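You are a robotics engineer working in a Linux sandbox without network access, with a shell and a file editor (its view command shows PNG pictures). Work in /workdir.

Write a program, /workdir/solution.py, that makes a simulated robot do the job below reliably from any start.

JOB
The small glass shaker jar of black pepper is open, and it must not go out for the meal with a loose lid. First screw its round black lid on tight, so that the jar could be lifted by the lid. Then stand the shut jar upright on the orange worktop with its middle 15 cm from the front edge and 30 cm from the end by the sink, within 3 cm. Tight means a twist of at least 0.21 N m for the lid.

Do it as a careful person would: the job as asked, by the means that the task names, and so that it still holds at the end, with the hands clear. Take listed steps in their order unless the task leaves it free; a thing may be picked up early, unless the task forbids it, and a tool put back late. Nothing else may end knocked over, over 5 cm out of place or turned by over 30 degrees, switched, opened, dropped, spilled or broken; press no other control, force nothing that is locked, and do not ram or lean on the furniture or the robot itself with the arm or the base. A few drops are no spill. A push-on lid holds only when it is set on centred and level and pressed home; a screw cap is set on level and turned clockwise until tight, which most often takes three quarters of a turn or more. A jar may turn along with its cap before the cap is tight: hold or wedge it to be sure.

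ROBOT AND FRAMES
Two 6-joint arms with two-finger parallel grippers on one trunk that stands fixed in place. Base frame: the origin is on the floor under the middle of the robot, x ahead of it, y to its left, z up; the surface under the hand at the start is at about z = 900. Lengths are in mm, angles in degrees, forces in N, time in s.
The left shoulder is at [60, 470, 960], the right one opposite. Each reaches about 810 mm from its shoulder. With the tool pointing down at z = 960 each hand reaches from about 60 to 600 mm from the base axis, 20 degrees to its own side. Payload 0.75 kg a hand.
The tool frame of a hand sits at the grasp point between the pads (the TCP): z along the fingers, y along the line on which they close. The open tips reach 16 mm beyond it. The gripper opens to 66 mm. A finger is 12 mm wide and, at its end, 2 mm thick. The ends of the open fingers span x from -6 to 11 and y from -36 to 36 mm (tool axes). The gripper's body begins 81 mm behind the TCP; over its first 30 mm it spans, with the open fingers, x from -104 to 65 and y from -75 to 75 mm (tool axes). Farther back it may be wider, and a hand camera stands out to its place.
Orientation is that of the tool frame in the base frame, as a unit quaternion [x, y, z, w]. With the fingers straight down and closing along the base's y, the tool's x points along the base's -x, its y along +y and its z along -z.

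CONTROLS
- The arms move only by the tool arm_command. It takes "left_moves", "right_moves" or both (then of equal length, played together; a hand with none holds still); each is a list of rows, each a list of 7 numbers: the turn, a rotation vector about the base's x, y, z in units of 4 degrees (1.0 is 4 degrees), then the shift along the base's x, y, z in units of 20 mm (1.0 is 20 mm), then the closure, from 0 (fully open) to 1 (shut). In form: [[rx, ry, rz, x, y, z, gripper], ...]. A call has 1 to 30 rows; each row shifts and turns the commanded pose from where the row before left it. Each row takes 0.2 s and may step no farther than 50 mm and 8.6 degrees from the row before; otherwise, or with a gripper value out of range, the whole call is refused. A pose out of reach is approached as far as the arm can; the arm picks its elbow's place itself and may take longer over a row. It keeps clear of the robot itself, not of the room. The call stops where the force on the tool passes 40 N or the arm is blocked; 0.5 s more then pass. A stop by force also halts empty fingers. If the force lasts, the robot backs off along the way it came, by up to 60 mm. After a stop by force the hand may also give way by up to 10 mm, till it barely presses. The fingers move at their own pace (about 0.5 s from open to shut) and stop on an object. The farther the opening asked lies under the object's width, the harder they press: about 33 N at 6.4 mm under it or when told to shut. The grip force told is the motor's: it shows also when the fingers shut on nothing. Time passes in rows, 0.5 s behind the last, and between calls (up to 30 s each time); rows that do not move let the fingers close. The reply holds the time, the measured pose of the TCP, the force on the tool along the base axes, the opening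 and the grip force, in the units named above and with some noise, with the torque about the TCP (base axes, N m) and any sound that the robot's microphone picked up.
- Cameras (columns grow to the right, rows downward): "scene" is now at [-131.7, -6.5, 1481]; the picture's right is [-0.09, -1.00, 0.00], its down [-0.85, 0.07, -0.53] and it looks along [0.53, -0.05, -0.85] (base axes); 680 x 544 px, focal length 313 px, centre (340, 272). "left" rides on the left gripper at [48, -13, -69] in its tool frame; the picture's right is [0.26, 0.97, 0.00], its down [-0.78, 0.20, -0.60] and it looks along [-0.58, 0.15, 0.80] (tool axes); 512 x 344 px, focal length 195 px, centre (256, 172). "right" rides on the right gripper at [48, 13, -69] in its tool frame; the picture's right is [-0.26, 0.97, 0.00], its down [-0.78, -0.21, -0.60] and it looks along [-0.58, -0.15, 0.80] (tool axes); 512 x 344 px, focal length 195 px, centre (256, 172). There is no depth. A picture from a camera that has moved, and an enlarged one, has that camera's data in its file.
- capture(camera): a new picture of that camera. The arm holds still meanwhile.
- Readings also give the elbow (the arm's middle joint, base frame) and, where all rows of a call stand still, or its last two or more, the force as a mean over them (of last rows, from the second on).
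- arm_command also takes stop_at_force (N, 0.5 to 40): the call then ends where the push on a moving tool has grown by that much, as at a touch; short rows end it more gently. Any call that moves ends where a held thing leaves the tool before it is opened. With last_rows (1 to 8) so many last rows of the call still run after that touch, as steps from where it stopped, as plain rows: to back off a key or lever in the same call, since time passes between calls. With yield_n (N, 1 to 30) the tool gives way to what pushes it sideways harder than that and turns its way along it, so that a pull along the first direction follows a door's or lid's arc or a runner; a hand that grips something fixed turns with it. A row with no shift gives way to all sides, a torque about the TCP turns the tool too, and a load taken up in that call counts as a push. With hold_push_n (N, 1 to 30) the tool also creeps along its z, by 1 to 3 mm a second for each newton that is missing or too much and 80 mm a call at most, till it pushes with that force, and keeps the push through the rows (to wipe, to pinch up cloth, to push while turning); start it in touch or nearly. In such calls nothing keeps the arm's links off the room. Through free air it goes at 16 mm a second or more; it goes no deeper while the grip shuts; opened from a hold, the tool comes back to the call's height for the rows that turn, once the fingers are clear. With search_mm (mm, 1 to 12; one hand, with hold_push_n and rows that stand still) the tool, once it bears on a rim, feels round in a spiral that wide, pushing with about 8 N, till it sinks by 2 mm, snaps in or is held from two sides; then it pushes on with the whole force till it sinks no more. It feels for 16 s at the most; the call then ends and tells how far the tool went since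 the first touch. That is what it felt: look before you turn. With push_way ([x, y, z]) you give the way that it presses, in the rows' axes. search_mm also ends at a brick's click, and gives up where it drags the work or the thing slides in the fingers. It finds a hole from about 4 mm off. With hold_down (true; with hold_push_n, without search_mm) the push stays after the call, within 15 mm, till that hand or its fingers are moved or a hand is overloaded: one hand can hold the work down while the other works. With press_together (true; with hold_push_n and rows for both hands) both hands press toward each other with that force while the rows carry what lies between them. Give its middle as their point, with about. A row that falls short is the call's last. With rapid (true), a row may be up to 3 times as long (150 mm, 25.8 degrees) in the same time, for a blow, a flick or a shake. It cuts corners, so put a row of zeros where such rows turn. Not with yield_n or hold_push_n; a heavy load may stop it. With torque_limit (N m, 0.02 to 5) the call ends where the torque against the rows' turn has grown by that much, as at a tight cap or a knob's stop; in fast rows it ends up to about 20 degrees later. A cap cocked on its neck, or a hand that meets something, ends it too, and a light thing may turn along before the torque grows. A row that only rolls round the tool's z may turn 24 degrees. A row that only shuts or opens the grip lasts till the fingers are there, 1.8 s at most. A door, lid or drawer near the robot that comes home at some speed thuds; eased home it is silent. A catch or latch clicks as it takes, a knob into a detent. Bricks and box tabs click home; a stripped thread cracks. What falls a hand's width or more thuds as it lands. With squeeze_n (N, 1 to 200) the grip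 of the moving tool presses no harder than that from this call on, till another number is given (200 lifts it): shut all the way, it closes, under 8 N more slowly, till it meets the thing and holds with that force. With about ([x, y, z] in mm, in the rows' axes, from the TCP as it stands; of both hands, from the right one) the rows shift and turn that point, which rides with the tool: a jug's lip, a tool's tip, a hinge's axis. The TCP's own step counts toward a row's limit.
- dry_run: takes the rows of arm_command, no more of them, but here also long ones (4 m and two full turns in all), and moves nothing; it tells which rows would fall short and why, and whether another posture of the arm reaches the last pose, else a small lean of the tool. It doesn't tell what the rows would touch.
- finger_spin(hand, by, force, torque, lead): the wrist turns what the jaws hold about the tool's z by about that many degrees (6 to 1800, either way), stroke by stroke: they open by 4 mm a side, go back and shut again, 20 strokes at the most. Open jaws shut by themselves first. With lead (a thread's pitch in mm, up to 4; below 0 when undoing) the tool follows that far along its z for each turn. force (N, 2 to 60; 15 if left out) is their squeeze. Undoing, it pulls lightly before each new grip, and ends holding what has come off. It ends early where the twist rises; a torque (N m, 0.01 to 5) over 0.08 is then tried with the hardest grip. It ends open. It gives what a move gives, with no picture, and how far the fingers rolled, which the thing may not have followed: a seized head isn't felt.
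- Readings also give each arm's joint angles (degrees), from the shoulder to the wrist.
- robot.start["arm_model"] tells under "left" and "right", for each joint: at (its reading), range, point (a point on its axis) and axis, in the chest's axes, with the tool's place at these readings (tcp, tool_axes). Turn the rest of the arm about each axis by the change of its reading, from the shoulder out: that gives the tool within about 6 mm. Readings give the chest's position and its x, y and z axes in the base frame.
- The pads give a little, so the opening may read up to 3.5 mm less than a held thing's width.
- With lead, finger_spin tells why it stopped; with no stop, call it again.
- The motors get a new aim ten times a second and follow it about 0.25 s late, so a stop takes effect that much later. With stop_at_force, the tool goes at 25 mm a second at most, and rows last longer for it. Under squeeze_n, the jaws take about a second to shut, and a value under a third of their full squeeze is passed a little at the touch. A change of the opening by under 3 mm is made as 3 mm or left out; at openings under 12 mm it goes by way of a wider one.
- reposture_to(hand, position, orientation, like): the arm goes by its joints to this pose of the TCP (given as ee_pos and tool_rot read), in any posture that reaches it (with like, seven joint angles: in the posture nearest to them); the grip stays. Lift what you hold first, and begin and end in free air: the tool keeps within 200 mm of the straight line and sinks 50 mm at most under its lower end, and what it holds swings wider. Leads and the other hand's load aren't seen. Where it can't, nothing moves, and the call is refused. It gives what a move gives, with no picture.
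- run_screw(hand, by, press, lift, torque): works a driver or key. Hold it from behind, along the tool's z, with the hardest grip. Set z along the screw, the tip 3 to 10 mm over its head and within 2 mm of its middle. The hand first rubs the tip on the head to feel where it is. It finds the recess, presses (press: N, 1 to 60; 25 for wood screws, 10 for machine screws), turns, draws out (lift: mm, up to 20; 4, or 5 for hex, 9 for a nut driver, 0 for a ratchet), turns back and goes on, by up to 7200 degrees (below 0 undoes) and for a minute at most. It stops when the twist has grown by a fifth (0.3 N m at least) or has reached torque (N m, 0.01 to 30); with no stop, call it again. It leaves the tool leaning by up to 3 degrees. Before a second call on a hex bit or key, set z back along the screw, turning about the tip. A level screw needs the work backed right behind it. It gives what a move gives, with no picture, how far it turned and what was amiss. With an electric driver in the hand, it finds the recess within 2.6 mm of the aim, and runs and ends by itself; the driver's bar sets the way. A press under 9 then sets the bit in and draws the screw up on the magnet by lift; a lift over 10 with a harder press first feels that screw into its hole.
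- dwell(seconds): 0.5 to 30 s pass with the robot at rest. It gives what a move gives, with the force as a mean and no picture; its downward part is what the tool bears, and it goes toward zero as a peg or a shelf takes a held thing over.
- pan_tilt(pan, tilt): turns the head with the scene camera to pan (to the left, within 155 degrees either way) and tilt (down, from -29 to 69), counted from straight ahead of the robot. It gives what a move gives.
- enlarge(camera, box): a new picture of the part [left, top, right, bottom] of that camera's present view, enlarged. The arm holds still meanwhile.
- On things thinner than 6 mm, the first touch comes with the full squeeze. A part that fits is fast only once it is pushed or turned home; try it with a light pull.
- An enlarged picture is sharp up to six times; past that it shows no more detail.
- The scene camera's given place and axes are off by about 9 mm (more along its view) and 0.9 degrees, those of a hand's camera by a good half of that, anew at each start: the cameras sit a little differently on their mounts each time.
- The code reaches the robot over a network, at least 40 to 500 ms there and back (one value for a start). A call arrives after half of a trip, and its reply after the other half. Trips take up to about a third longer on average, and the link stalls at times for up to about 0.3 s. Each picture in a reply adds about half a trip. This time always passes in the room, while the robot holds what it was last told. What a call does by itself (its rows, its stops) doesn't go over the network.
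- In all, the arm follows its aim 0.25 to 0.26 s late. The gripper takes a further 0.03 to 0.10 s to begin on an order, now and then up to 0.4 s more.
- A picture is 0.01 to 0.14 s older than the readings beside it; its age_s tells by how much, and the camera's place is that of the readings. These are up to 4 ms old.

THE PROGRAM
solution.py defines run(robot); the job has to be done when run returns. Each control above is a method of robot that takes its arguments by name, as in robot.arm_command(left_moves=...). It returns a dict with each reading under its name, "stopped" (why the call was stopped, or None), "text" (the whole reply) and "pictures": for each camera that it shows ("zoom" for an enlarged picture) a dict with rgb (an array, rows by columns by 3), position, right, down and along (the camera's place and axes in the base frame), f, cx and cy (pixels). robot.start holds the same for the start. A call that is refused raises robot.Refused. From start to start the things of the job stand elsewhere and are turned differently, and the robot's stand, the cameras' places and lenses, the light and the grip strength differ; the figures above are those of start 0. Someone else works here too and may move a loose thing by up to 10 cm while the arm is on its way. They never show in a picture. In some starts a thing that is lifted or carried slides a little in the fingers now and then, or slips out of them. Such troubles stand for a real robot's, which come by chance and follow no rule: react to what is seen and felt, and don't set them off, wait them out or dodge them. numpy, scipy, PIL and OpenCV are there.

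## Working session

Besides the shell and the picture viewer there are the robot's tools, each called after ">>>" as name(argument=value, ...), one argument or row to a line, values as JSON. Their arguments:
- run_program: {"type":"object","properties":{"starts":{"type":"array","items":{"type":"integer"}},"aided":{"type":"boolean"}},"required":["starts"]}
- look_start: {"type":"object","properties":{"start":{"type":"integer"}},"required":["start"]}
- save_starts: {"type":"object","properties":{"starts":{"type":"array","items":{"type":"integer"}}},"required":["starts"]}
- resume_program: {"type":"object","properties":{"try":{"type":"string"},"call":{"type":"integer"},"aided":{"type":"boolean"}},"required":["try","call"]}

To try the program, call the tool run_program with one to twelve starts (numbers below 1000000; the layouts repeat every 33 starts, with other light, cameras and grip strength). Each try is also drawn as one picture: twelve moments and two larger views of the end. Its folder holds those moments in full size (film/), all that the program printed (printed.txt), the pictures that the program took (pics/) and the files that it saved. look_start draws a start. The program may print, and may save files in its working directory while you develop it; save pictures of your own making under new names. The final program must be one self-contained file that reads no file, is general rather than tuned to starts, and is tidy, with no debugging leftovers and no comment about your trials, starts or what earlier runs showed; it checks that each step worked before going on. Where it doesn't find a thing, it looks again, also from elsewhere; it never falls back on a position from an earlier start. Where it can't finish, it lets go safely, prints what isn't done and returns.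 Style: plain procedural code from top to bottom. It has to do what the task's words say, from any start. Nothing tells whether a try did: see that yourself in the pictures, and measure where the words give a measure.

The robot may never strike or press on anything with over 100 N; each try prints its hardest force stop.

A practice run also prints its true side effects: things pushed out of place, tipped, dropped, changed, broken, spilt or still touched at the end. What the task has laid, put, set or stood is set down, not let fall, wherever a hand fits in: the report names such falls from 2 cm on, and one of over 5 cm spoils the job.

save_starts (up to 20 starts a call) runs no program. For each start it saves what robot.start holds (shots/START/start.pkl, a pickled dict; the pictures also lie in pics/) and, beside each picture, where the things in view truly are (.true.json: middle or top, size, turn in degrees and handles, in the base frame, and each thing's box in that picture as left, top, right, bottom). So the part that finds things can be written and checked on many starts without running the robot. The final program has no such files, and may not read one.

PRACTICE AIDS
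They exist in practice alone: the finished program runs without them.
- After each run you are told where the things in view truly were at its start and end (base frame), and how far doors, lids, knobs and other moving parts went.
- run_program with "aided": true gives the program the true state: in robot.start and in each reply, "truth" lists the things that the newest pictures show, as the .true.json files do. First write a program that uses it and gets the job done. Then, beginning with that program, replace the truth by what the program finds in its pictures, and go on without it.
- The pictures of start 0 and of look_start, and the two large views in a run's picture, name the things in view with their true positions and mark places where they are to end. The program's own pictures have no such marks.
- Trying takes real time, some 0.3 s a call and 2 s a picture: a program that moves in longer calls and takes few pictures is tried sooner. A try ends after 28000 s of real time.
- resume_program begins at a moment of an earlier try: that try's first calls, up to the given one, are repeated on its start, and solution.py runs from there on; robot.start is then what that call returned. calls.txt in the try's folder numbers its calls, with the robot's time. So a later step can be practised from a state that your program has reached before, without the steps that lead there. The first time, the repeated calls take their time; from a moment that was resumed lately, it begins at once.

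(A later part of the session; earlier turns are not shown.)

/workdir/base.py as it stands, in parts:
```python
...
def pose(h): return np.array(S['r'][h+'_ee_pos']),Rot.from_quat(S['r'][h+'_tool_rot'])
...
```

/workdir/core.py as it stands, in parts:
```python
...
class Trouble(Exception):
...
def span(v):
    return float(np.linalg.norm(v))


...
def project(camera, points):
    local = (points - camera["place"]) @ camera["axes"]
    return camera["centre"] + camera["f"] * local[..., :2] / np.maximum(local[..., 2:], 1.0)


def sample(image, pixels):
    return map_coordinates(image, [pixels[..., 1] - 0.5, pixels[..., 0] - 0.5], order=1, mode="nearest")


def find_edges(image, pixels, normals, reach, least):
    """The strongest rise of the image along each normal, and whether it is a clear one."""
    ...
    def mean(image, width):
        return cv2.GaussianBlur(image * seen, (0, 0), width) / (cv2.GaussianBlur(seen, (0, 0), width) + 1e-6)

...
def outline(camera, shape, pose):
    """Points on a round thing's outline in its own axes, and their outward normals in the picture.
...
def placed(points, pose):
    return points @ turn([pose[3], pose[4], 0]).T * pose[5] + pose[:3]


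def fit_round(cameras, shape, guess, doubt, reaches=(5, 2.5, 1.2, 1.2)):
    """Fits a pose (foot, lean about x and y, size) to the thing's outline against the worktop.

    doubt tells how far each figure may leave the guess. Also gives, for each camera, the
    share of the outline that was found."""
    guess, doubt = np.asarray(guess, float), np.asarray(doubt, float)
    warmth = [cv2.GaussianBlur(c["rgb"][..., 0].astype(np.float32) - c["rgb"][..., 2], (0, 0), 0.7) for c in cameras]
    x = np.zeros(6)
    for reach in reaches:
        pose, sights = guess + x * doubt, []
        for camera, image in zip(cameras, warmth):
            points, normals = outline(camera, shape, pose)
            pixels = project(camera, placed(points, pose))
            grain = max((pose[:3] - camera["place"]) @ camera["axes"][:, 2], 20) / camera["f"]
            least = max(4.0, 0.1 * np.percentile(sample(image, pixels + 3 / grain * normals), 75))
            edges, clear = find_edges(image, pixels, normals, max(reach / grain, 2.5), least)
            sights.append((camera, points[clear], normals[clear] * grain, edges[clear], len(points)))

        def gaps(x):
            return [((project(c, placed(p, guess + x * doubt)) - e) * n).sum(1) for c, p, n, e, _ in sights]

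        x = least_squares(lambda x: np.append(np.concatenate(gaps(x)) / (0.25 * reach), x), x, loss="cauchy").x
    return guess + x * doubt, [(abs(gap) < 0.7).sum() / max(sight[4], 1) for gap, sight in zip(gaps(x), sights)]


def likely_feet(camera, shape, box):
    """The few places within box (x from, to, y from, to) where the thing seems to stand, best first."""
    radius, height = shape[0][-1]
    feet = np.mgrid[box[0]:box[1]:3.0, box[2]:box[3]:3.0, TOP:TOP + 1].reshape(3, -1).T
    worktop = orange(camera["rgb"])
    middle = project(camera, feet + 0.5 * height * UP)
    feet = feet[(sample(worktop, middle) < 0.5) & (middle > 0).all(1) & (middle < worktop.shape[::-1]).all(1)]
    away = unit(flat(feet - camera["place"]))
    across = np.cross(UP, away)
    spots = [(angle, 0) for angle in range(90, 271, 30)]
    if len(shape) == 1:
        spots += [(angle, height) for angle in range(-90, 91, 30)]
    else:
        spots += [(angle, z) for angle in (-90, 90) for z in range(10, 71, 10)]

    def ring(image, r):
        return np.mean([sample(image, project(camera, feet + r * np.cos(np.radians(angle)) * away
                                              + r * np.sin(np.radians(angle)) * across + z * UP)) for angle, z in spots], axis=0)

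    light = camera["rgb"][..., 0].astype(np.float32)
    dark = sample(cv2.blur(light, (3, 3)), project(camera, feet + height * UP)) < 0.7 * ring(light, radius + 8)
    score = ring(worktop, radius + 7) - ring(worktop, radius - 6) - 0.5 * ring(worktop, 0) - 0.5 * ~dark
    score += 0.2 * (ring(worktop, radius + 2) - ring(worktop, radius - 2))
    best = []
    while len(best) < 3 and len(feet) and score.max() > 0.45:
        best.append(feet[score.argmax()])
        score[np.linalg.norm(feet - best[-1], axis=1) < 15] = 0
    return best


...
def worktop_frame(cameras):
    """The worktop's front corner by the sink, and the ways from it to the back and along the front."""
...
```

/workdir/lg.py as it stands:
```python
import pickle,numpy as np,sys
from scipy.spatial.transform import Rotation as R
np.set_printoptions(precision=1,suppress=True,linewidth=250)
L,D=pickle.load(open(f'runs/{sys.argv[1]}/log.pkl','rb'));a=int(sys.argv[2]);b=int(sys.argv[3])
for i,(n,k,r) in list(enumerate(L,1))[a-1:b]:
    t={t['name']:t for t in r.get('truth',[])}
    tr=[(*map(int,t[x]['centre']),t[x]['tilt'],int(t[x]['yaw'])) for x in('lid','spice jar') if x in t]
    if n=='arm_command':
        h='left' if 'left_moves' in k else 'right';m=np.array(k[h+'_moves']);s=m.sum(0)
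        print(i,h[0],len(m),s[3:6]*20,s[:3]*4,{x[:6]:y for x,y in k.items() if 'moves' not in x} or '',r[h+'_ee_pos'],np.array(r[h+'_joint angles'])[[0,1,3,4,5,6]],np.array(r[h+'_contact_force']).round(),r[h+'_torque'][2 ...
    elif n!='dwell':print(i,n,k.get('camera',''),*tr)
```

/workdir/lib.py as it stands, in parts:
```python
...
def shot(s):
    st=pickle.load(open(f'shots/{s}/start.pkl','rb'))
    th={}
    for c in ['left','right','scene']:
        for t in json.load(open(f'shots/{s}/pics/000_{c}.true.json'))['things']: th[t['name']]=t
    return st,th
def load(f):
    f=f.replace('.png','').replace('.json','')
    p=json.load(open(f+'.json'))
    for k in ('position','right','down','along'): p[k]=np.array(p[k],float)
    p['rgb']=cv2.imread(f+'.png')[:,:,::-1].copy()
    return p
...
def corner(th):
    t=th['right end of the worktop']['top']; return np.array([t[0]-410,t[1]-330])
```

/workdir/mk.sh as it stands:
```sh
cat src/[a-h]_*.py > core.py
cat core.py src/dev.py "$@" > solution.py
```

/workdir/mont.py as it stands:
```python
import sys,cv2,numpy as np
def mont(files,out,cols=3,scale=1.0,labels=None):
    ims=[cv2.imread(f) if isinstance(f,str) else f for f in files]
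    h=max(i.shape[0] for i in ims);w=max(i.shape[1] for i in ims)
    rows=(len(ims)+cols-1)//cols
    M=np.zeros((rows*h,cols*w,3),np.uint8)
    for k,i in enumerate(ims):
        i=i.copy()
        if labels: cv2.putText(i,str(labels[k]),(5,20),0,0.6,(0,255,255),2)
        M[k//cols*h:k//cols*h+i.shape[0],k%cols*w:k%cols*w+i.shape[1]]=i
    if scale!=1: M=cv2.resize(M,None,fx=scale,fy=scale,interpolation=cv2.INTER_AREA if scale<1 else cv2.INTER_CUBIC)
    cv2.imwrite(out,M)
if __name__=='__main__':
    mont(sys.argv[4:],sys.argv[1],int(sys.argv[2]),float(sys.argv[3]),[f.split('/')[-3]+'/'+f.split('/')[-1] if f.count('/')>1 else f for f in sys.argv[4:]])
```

```bash
cd /workdir; cat kin.py | head -50; python3 - <<'E'
from lib import *
st,th=shot(0);m=st['arm_model']['right']
for k in m:print(k,m[k])
for s in range(33):
    st,th=shot(s);J=np.array(th['spice jar']['centre'][:2]);L=np.array(th['lid']['centre'][:2]);c=corner(th);G=c+[150,300]
    d=lambda p,y:int(np.hypot(p[0]-60,p[1]-y))
    print(s,'front',c[0],'jar',J,d(J,470),d(J,-470),'lid',L,d(L,470),d(L,-470),'apart',int(np.hypot(*(J-L))),'goal',G,d(G,-470))
E
```

```text
from lib import *
def fk(m,q):
    R=Rot.identity();t=np.zeros(3);ax=[];pt=[]
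    for a,p,at,v in zip(m['axis'],m['point'],m['at'],q):
        a=np.array(a);p=np.array(p)
        ax.append(R.apply(a));pt.append(R.apply(p)+t)
        r=Rot.from_rotvec(a*(v-at),degrees=True)
        t=t+R.apply(p-r.apply(p));R=R*r
    P=R.apply(m['tcp'])+t
    ax=np.array(ax);J=np.vstack([np.cross(ax,P-np.array(pt)).T*np.pi/180,ax.T])
    return P+[0,0,960],R*Rot.from_matrix(np.array(m['tool_axes']).T),J
def ik(m,p,R,q):
    q=np.array(q,float)
    for i in range(20):
        P,Q,J=fk(m,q);e=np.r_[p-P,(R*Q.inv()).as_rotvec(degrees=True)]
        q+=np.linalg.pinv(J)@e
        if abs(e).max()<1e-4:break
    return q
at [62.01, 33.4, 0.0, 31.6, 0.09, 115.85, 61.9]
range [[-175.0, 175.0], [-104.0, 70.0], [0.0, 0.0], [2.0, 178.0], [-175.0, 175.0], [-105.0, 126.0], [-175.0, 175.0]]
point [[60.0, -470.0, -48.1], [60.0, -470.0, 0.0], [60.0, -470.0, 0.0], [160.8, -280.3, 217.7], [245.9, -120.2, 302.2], [288.4, -40.2, 344.5], [287.6, -41.5, 239.7]]
axis [[0.0, 0.0, 1.0], [-0.883, 0.4693, 0.0], [0.0, 0.0, 0.0], [-0.883, 0.4693, 0.0], [0.4253, 0.8003, 0.4226], [-0.8833, 0.4687, 0.0013], [-0.0082, -0.0125, -0.9999]]
slides [False, False, False, False, False, False, False]
tcp [286.9, -42.7, 144.7]
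tool_axes [[-1.0, -0.0018, 0.0074], [-0.0019, 0.9999, -0.0125], [-0.0074, -0.0125, -0.9999]]
0 front 300.0 jar [427. 232.] 437 792 lid [414.  50.] 549 629 apart 182 goal [450.   0.] 610
1 front 350.0 jar [406.  64.] 533 636 lid [430. -14.] 609 587 apart 81 goal [ 500. -100.] 574
2 front 250.0 jar [308. 125.] 424 644 lid [364.  50.] 518 602 apart 93 goal [400.   0.] 580
3 front 250.0 jar [314. 250.] 336 763 lid [330. 176.] 399 700 apart 75 goal [400.   0.] 580
4 front 250.0 jar [292. 125.] 415 638 lid [298.   0.] 526 526 apart 125 goal [400. -50.] 540
5 front 250.0 jar [342. 355.] 304 871 lid [330. 147.] 420 673 apart 208 goal [400.  50.] 621
6 front 250.0 jar [303. 328.] 281 834 lid [330. 116.] 445 645 apart 213 goal [400.   0.] 580
7 front 300.0 jar [361. 245.] 375 775 lid [380. 170.] 438 715 apart 77 goal [450.   0.] 610
8 front 250.0 jar [373.  87.] 494 638 lid [330.  15.] 529 555 apart 83 goal [400.   0.] 580
9 front 300.0 jar [471. 139.] 527 734 lid [380.  32.] 542 595 apart 140 goal [ 450. -150.] 504
10 front 250.0 jar [327. 288.] 323 803 lid [330. 158.] 412 683 apart 130 goal [400.   0.] 580
11 front 250.0 jar [390. 279.] 381 818 lid [330. 192.] 387 714 apart 105 goal [400.   0.] 580
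12 front 300.0 jar [425. 175.] 469 741 lid [380.  69.] 513 626 apart 115 goal [ 450. -150.] 504
13 front 300.0 jar [404. 139.] 477 699 lid [380.  19.] 552 584 apart 122 goal [450.   0.] 610
14 front 350.0 jar [514. 109.] 580 735 lid [430.  93.] 528 673 apart 85 goal [ 500. -100.] 574
15 front 300.0 jar [462. 160.] 507 747 lid [380. 108.] 483 660 apart 97 goal [450. -50.] 573
16 front 250.0 jar [320. 113.] 441 638 lid [330.  40.] 507 577 apart 73 goal [ 400. -200.] 434
17 front 300.0 jar [432. 350.] 390 900 lid [380. 286.] 369 820 apart 82 goal [450.  50.] 650
18 front 250.0 jar [390. 286.] 377 824 lid [330. 107.] 452 637 apart 188 goal [400.   0.] 580
19 front 300.0 jar [364. 298.] 349 825 lid [380. 107.] 483 659 apart 191 goal [450.   0.] 610
20 front 350.0 jar [416. 153.] 476 717 lid [430.  24.] 579 617 apart 129 goal [ 500. -100.] 574
21 front 250.0 jar [349. 158.] 425 691 lid [297.  50.] 482 571 apart 119 goal [400.   0.] 580
22 front 250.0 jar [353. 222.] 383 751 lid [330. 100.] 458 630 apart 124 goal [400.   0.] 580
23 front 250.0 jar [348. 238.] 369 764 lid [330. 153.] 416 678 apart 86 goal [400.   0.] 580
24 front 350.0 jar [502. 113.] 568 731 lid [430.  38.] 568 628 apart 103 goal [ 500. -100.] 574
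25 front 250.0 jar [325. 143.] 420 667 lid [292.  50.] 479 569 apart 98 goal [400.   0.] 580
26 front 250.0 jar [405.  72.] 526 642 lid [330.  30.] 516 568 apart 85 goal [400. -50.] 540
27 front 250.0 jar [376. 227.] 398 765 lid [330. 103.] 455 633 apart 132 goal [400. -50.] 540
28 front 300.0 jar [351. 157.] 427 691 lid [427.   0.] 596 596 apart 174 goal [450. -50.] 573
29 front 250.0 jar [400. 232.] 415 780 lid [330. 140.] 426 667 apart 115 goal [400.   0.] 580
30 front 250.0 jar [357.  71.] 497 617 lid [ 330. -112.] 641 448 apart 184 goal [ 400. -200.] 434
31 front 300.0 jar [469. 282.] 450 856 lid [346. 100.] 467 637 apart 219 goal [450.  50.] 650
32 front 250.0 jar [291. 286.] 295 790 lid [330. 142.] 424 668 apart 149 goal [400. -50.] 540
```

```bash
cd /workdir; python3 lg.py 016_start21 21 56 | grep -v enlarge | cut -c1-175; cat t12.py | head -50
```

```text
21 l 3 [0. 0. 0.] [0. 0. 0.] {'squeez': 200} [348.0, 162.9, 1007.3] [ 45.1  12.7  83.6   3.8  84.1 156.6] [ 10. -10.   8.] -0.06 38.0 (351, 159, 998, 0, -138) (351, 159, 950, 
23 l 3 [0. 0. 0.] [ -2.4  -1.8 -44.9] {'hold_p': 3} [348.8, 163.2, 1007.0] [ 44.6  12.7  83.8   4.6  83.9 111.4] [11. -9. 11.] 0.04 38.0 (351, 159, 997, 0, 177) (350, 159, 950
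25 l 3 [0. 0. 0.] [ -2.4  -1.8 -44.9] {'hold_p': 3} [346.6, 163.6, 1006.7] [44.5 12.9 83.5  5.1 84.8 66.2] [-10.   9.  -1.] 0.14 38.0 (348, 161, 997, 1, 132) (347, 161, 950, 1
27 l 3 [0. 0. 0.] [ -2.4  -1.8 -44.9] {'hold_p': 3} [346.1, 162.2, 1006.0] [44.8 13.2 83.2  4.9 85.  21.6] [-7.  7. -0.] 0.13 38.0 (347, 161, 996, 0, 87) (347, 161, 950, 0, 63
29 l 3 [0. 0. 0.] [ -2.4  -1.8 -44.9] {'hold_p': 3} [344.8, 161.5, 1005.4] [ 45.4  13.4  83.1   3.9  85.2 -22.8] [-1.  1. 11.] 0.09 38.0 (347, 161, 995, 0, 42) (347, 161, 950,
31 l 3 [0. 0. 0.] [ -0.5  -0.4 -10. ] {'hold_p': 3} [344.4, 161.4, 1005.2] [ 45.5  13.4  83.1   3.8  85.3 -32.9] [-4.  5.  6.] 0.09 38.0 (347, 161, 995, 0, 32) (347, 161, 950,
33 l 3 [0. 0. 0.] [ -0.5  -0.4 -10. ] {'hold_p': 3} [344.2, 161.3, 1004.9] [ 45.7  13.3  83.3   3.5  85.  -42.8] [-1.  0. 14.] 0.05 38.0 (347, 161, 995, 0, 22) (347, 161, 950,
35 l 3 [0. 0. 0.] [ -0.5  -0.4 -10. ] {'hold_p': 3} [343.9, 161.4, 1004.7] [ 45.9  13.3  83.3   3.1  85.  -52.6] [-0. -0.  8.] 0.04 38.0 (347, 161, 995, 0, 12) (347, 161, 950,
37 l 3 [0. 0. 0.] [ -0.5  -0.4 -10. ] {'hold_p': 3} [343.7, 161.4, 1004.5] [ 46.   13.1  83.6   2.9  84.7 -62.4] [ 6. -7. 20.] 0.02 38.0 (347, 161, 995, 0, 2) (347, 161, 950, 
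39 l 3 [0. 0. 0.] [ -0.5  -0.4 -10. ] {'hold_p': 3} [343.2, 161.6, 1004.6] [ 46.1  13.1  83.6   2.8  84.8 -72.2] [-3.  3.  7.] 0.06 38.0 (347, 161, 995, 0, -8) (347, 161, 950,
41 l 3 [0. 0. 0.] [ -0.5  -0.4 -10. ] {'hold_p': 3} [343.4, 161.4, 1004.4] [ 46.2  13.1  83.6   2.6  84.7 -82.1] [ 0. -2. 14.] 0.08 38.0 (348, 160, 995, 0, -18) (347, 161, 950
43 l 3 [0. 0. 0.] [ -0.5  -0.4 -10. ] {'hold_p': 3} [343.5, 161.4, 1004.3] [ 46.2  13.1  83.6   2.5  84.6 -92. ] [-1. -2.  9.] 0.19 38.0 (348, 160, 995, 1, -28) (348, 161, 950
45 l 3 [0. 0. 0.] [ -0.5  -0.4 -10. ] {'hold_p': 3} [343.7, 161.4, 1004.3] [  46.2   13.1   83.6    2.5   84.5 -101.1] [ 5. -7. 12.] 0.32 38.0 (348, 160, 995, 1, -37) (348, 16
47 l 3 [0. 0. 0.] [ -0.5  -0.4 -10. ] {'hold_p': 3} [344.6, 160.8, 1004.3] [  46.3   13.1   83.7    2.4   84.3 -110.7] [ 5. -7. 10.] 0.45 38.0 (349, 159, 995, 1, -47) (348, 16
49 l 3 [0. 0. 0.] [ -0.5  -0.4 -10. ] {'hold_p': 3} [344.7, 159.3, 1004.2] [  46.3   12.9   83.9    2.5   83.6 -119.8] [  6. -11.  12.] 0.72 38.0 (349, 157, 995, 1, -56) (349,
51 l 3 [0. 0. 0.] [ -0.5  -0.4 -10. ] {'hold_p': 3} [345.6, 158.8, 1003.9] [  46.1   12.9   84.     2.8   83.3 -130.1] [ 2. -7.  2.] 0.69 38.0 (349, 156, 995, 0, -61) (349, 15
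53 l 3 [0. 0. 0.] [ -0.5  -0.4 -10. ] {'hold_p': 3} [346.4, 158.6, 1003.4] [  46.1   12.6   84.5    2.8   82.5 -140.1] [ 11. -12.  16.] 0.71 37.3 (349, 156, 995, 0, -61) (349,
55 l 3 [0. 0. 0.] [ -0.5  -0.4 -10. ] {'hold_p': 3} [345.1, 157.4, 1003.2] [  46.2   12.4   84.8    3.2   82.1 -150.8] [  7. -12.   9.] 0.54 37.3 (347, 155, 994, 0, -70) (347,
from lib import *
import core as C,time
ims=[]
for s in(3,7,10,18):
    st,th=shot(s);c=corner(th);L,D=pickle.load(open(f'runs/007_start{s}/log.pkl','rb'));T=D['tiles']
    co,(back,along)=C.worktop_frame(T);print(C.worktop_frame([D['scene']])[0])
    W=sum(C.from_above(t,np.ones(t['rgb'].shape[:2],np.float32)) for t in T)+1e-6
    M=np.dstack([sum(C.from_above(t,t['rgb'][...,k].astype(np.float32)) for t in T)/W for k in range(3)])
    a=np.arange(-40,260.);b=np.arange(-30,720,.25);P=co+a[:,None,None]*back+b[None,:,None]*along
    R=cv2.remap(M.astype(np.float32),(P[...,1]-C.MAP_Y[0]).astype(np.float32),(P[...,0]-C.MAP_X[0]).astype(np.float32),cv2.INTER_LINEAR)
    pr=np.median(R[80:,:,0],0);pr=cv2.GaussianBlur(pr[None],(0,0),4)[0];lines=[b[(abs(b-y)<12)][pr[abs(b-y)<12].argmin()] for y in(0,315,648)]
    print(s,'corner',co,along,'lines',lines,lines[2]-lines[1])
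    for n,sh in(('spice jar',C.JAR),('lid',C.LID)):
        f=C.likely_feet(D['scene'],sh,[co[0],co[0]+300,co[1],co[1]+800])[0]
        t=min(T,key=lambda t:C.span(C.project(t,f+[0,0,40])-[340,272]))
        t0=time.time();p,q=C.fit_round([t],sh,[*f,0,0,1],[10,10,.01,.01,.01,.03])
        rel=np.array([(p[:3]-co)@back,(p[:3]-co)@along])
        print('   ',n,p[:3],'size %.4f'%p[5],'pitch/size %.1f'%((lines[2]-lines[1])/p[5]),q,'rel',rel/p[5]-(th[n]['centre'][:2]-c),round(time.time()-t0,2))
        pts,_=C.outline(t,sh,p);uv=C.project(t,C.placed(pts,p));m=uv.mean(0).round()
        k=2 if sh is C.JAR else 3;w,h=(180,270) if k==2 else (120,120)
        im=cv2.resize(cv2.getRectSubPix(np.ascontiguousarray(t['rgb']),(w,h),tuple(m-.5))[:,:,::-1],None,fx=k,fy=k,interpolation=cv2.INTER_CUBIC)
        for u in uv:cv2.circle(im,tuple(((u-m+[w/2,h/2])*k).astype(int)),0,(0,255,0),-1)
        ims.append(im)
cv2.imwrite('v/a.png',np.vstack([np.hstack(ims[::2]),np.hstack(ims[1::2])]))
```

```bash
cd /workdir; python3 - <<'E'
s=open('src/d_things.py').read()
a=s.index('def fit_round');b=s.index('def likely_feet')
new='''def fit_round(cameras, shape, foot, doubt, lean=(0, 0)):
    """Fits a pose to the thing's outline against the worktop.

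    doubt tells how far off the guess may be: sideways, in height, in lean and in size.
    Also gives the largest share of the outline that a camera shows."""
    guess, doubt = np.array([*foot, *lean, 1.0]), np.repeat(doubt, [2, 1, 2, 1])
    warmth = [cv2.GaussianBlur(c["rgb"][..., 0].astype(np.float32) - c["rgb"][..., 2], (0, 0), 0.7) for c in cameras]

    def sights(pose):
        for camera, image in zip(cameras, warmth):
            points, normals = outline(camera, shape, pose)
            pixels = project(camera, placed(points, pose))
            grain = max((pose[:3] - camera["place"]) @ camera["axes"][:, 2], 20) / camera["f"]
            least = max(4.0, 0.1 * np.percentile(sample(image, pixels + 3 / grain * normals), 75))
            yield camera, image, points, pixels, normals, grain, least

    grid = np.meshgrid(*[np.linspace(-1.5, 1.5, 13) if d else [0.0] for d in doubt[:3]])
    grid = np.reshape(grid, (3, -1)).T
    score = -0.02 * (grid ** 2).sum(1)
    for camera, image, points, _, normals, grain, least in sights(guess):
        pixels = project(camera, placed(points, guess) + (grid * doubt[:3])[:, None])
        across = max(1 / grain, 1.5) * normals
        score += np.clip((sample(image, pixels + across) - sample(image, pixels - across)) / (4 * least), -1, 1).mean(1)
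    x = np.append(grid[score.argmax()], np.zeros(3))
    for reach in (2.5, 1.2, 1.2):
        found = []
        for camera, image, points, pixels, normals, grain, least in sights(guess + x * doubt):
            edges, clear = find_edges(image, pixels, normals, max(reach / grain, 2.5), least)
            found.append((camera, points[clear], normals[clear] * grain, edges[clear], len(points)))

        def gaps(x):
            return [((project(c, placed(p, guess + x * doubt)) - e) * n).sum(1) for c, p, n, e, _ in found]

        x = least_squares(lambda x: np.append(np.concatenate(gaps(x)) / (0.25 * reach), x), x, loss="cauchy").x
    return guess + x * doubt, max((abs(gap) < 0.7).sum() / sight[4] for gap, sight in zip(gaps(x), found))


'''
open('src/d_things.py','w').write(s[:a]+new+s[b:])
E
sh mk.sh; cat > t14.py <<'E'
from lib import *
import core as C,time
for s in(3,7,10,18):
    st,th=shot(s);c=corner(th);L,D=pickle.load(open(f'runs/007_start{s}/log.pkl','rb'));T=D['tiles']
    co,(back,along)=C.worktop_frame(T)
    for n,sh in(('spice jar',C.JAR),('lid',C.LID)):
      for f in C.likely_feet(D['scene'],sh,[co[0],co[0]+300,co[1],co[1]+900]):
        t=min(T,key=lambda t:C.span(C.project(t,f+[0,0,40])-[340,272]))
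        t0=time.time();p,q=C.fit_round([t],sh,f,(5,0,0,.03))
        rel=np.array([(p[:3]-co)@back,(p[:3]-co)@along])
        print(s,n,p[:3],'size %.4f'%p[5],round(q,2),'rel',rel/p[5]-(th[n]['centre'][:2]-c),round(time.time()-t0,2))
for r in('008_start21','013_start21','018_start21'):
    L,D=pickle.load(open(f'runs/{r}/log.pkl','rb'))
    for k,v in D.items():
        if len(k)==2 and k[1] in('held','heldz','heldv','try','on','jar'):
            cam,p=v;sh=C.JAR if k[1]=='jar' else C.LID
            p2,q=C.fit_round([cam],sh,p[:3],(3,0,3,0));print(r,k,p2[:3]-p[:3],p2[3:5],round(q,2))
E
python3 t14.py
```

```text
3 spice jar [323.13 252.22 900.  ] size 0.9884 0.74 rel [-1.37 -7.84] 0.02
3 spice jar [306.71 243.67 900.  ] size 0.9890 0.45 rel [-18.06 -16.74] 0.02
3 lid [339.11 179.14 900.  ] size 0.9900 0.98 rel [-1.73 -8.6 ] 0.01
3 lid [363.63 278.43 900.  ] size 1.0045 0.33 rel [22.08 83.34] 0.02
3 lid [322.59 253.1  900.  ] size 0.9939 0.51 rel [-18.25  64.08] 0.01
7 spice jar [371.96 238.62 900.  ] size 1.0090 0.84 rel [ -3.03 -12.31] 0.02
7 spice jar [366.05 235.97 900.  ] size 1.0054 0.58 rel [ -8.68 -13.06] 0.01
7 lid [391.42 163.54 900.  ] size 1.0058 0.98 rel [ -2.06 -10.17] 0.01
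7 lid [426.54 261.55 900.  ] size 1.1128 0.36 rel [21.49 33.9 ] 0.02
7 lid [390.4 249.4 900. ] size 1.1004 0.2 rel [-10.14  28.34] 0.01
10 spice jar [325.74 280.92 900.  ] size 0.9813 0.78 rel [ -3.12 -13.4 ] 0.01
10 spice jar [325.74 280.91 900.  ] size 0.9813 0.78 rel [ -3.13 -13.43] 0.01
10 lid [328.72 154.65 900.  ] size 0.9768 0.98 rel [ -1.77 -10.  ] 0.01
10 lid [372.58 304.49 900.  ] size 0.9818 0.34 rel [ 41.37 140.65] 0.01
10 lid [327.62 281.51 900.  ] size 1.0806 0.5 rel [-11.17  64.33] 0.02
18 spice jar [399.05 269.32 900.  ] size 0.9830 0.85 rel [ 0.5  -2.47] 0.02
18 spice jar [398.94 269.27 900.  ] size 0.9838 0.85 rel [ 0.27 -2.99] 0.02
18 lid [335.8   91.66 900.  ] size 0.9916 0.97 rel [-1.68 -8.69] 0.01
18 lid [447.92 298.92 900.  ] size 0.9933 0.5 rel [107.77 201.07] 0.02
18 lid [439.52 295.48 900.  ] size 0.9699 0.47 rel [103.69 212.02] 0.01
008_start21 (39, 'held') [-0.    0.03  0.  ] [ 1.07 -1.75] 0.71
008_start21 (51, 'jar') [0.73 2.13 0.  ] [-1.34  0.77] 0.63
008_start21 (55, 'held') [-0.09 -0.2   0.  ] [-3.63 -4.85] 0.54
008_start21 (55, 'heldz') [0.35 0.06 0.  ] [ 0.12 -5.55] 0.71
008_start21 (59, 'held') [-0.08 -0.13  0.  ] [-1.91 -0.01] 0.53
008_start21 (59, 'heldz') [-0.06  0.21  0.  ] [ 0.76 -1.06] 0.58
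013_start21 (27, 'try') [-0.01 -0.08  0.  ] [2.9  2.22] 0.53
013_start21 (58, 'try') [ 0.12 -0.03  0.  ] [3.47 1.92] 0.51
013_start21 (94, 'try') [0.16 0.14 0.  ] [3.6  0.51] 0.52
013_start21 (121, 'try') [-0.16  0.52  0.  ] [1.46 0.49] 0.59
013_start21 (147, 'try') [-0.    0.22  0.  ] [ 1.78 -0.6 ] 0.57
013_start21 (181, 'try') [-0.18  0.66  0.  ] [3.33 2.93] 0.5
013_start21 (209, 'try') [ 0.21 -0.13  0.  ] [ 2.54 -2.2 ] 0.59
018_start21 (2, 'on') [-0.08  0.18  0.  ] [1.25 0.65] 0.56
018_start21 (13, 'held') [-0.36 -0.2   0.  ] [-0.47  0.46] 0.57
018_start21 (13, 'heldv') [0.18 0.04 0.  ] [-0.09 -3.01] 0.43
018_start21 (31, 'on') [-0.16  0.19  0.  ] [1.53 0.96] 0.47
018_start21 (41, 'held') [-0.71 -0.1   0.  ] [-0.01  1.24] 0.5
018_start21 (41, 'heldv') [0.22 0.02 0.  ] [ 0.94 -2.69] 0.46
018_start21 (64, 'on') [-0.16  0.15  0.  ] [1.27 1.09] 0.48
018_start21 (75, 'held') [-0.76 -0.31  0.  ] [-0.5   0.75] 0.56
018_start21 (75, 'heldv') [0.18 0.06 0.  ] [-0.55 -3.72] 0.46
018_start21 (101, 'on') [-0.    0.16  0.  ] [1.09 0.39] 0.46
018_start21 (109, 'held') [-0.31 -0.03  0.  ] [-0.21  0.83] 0.58
018_start21 (109, 'heldv') [0.23 0.05 0.  ] [ 0.21 -3.39] 0.48
018_start21 (129, 'on') [-0.1   0.12  0.  ] [1.   0.79] 0.51
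018_start21 (143, 'held') [-0.52 -0.23  0.  ] [-0.72  1.19] 0.56
018_start21 (143, 'heldv') [0.24 0.06 0.  ] [ 0.49 -2.77] 0.48
018_start21 (160, 'on') [-0.19  0.19  0.  ] [1.4 1.3] 0.49
018_start21 (172, 'held') [-0.39 -0.3   0.  ] [-0.44  1.36] 0.54
018_start21 (172, 'heldv') [0.19 0.03 0.  ] [-0.08 -2.92] 0.48
```

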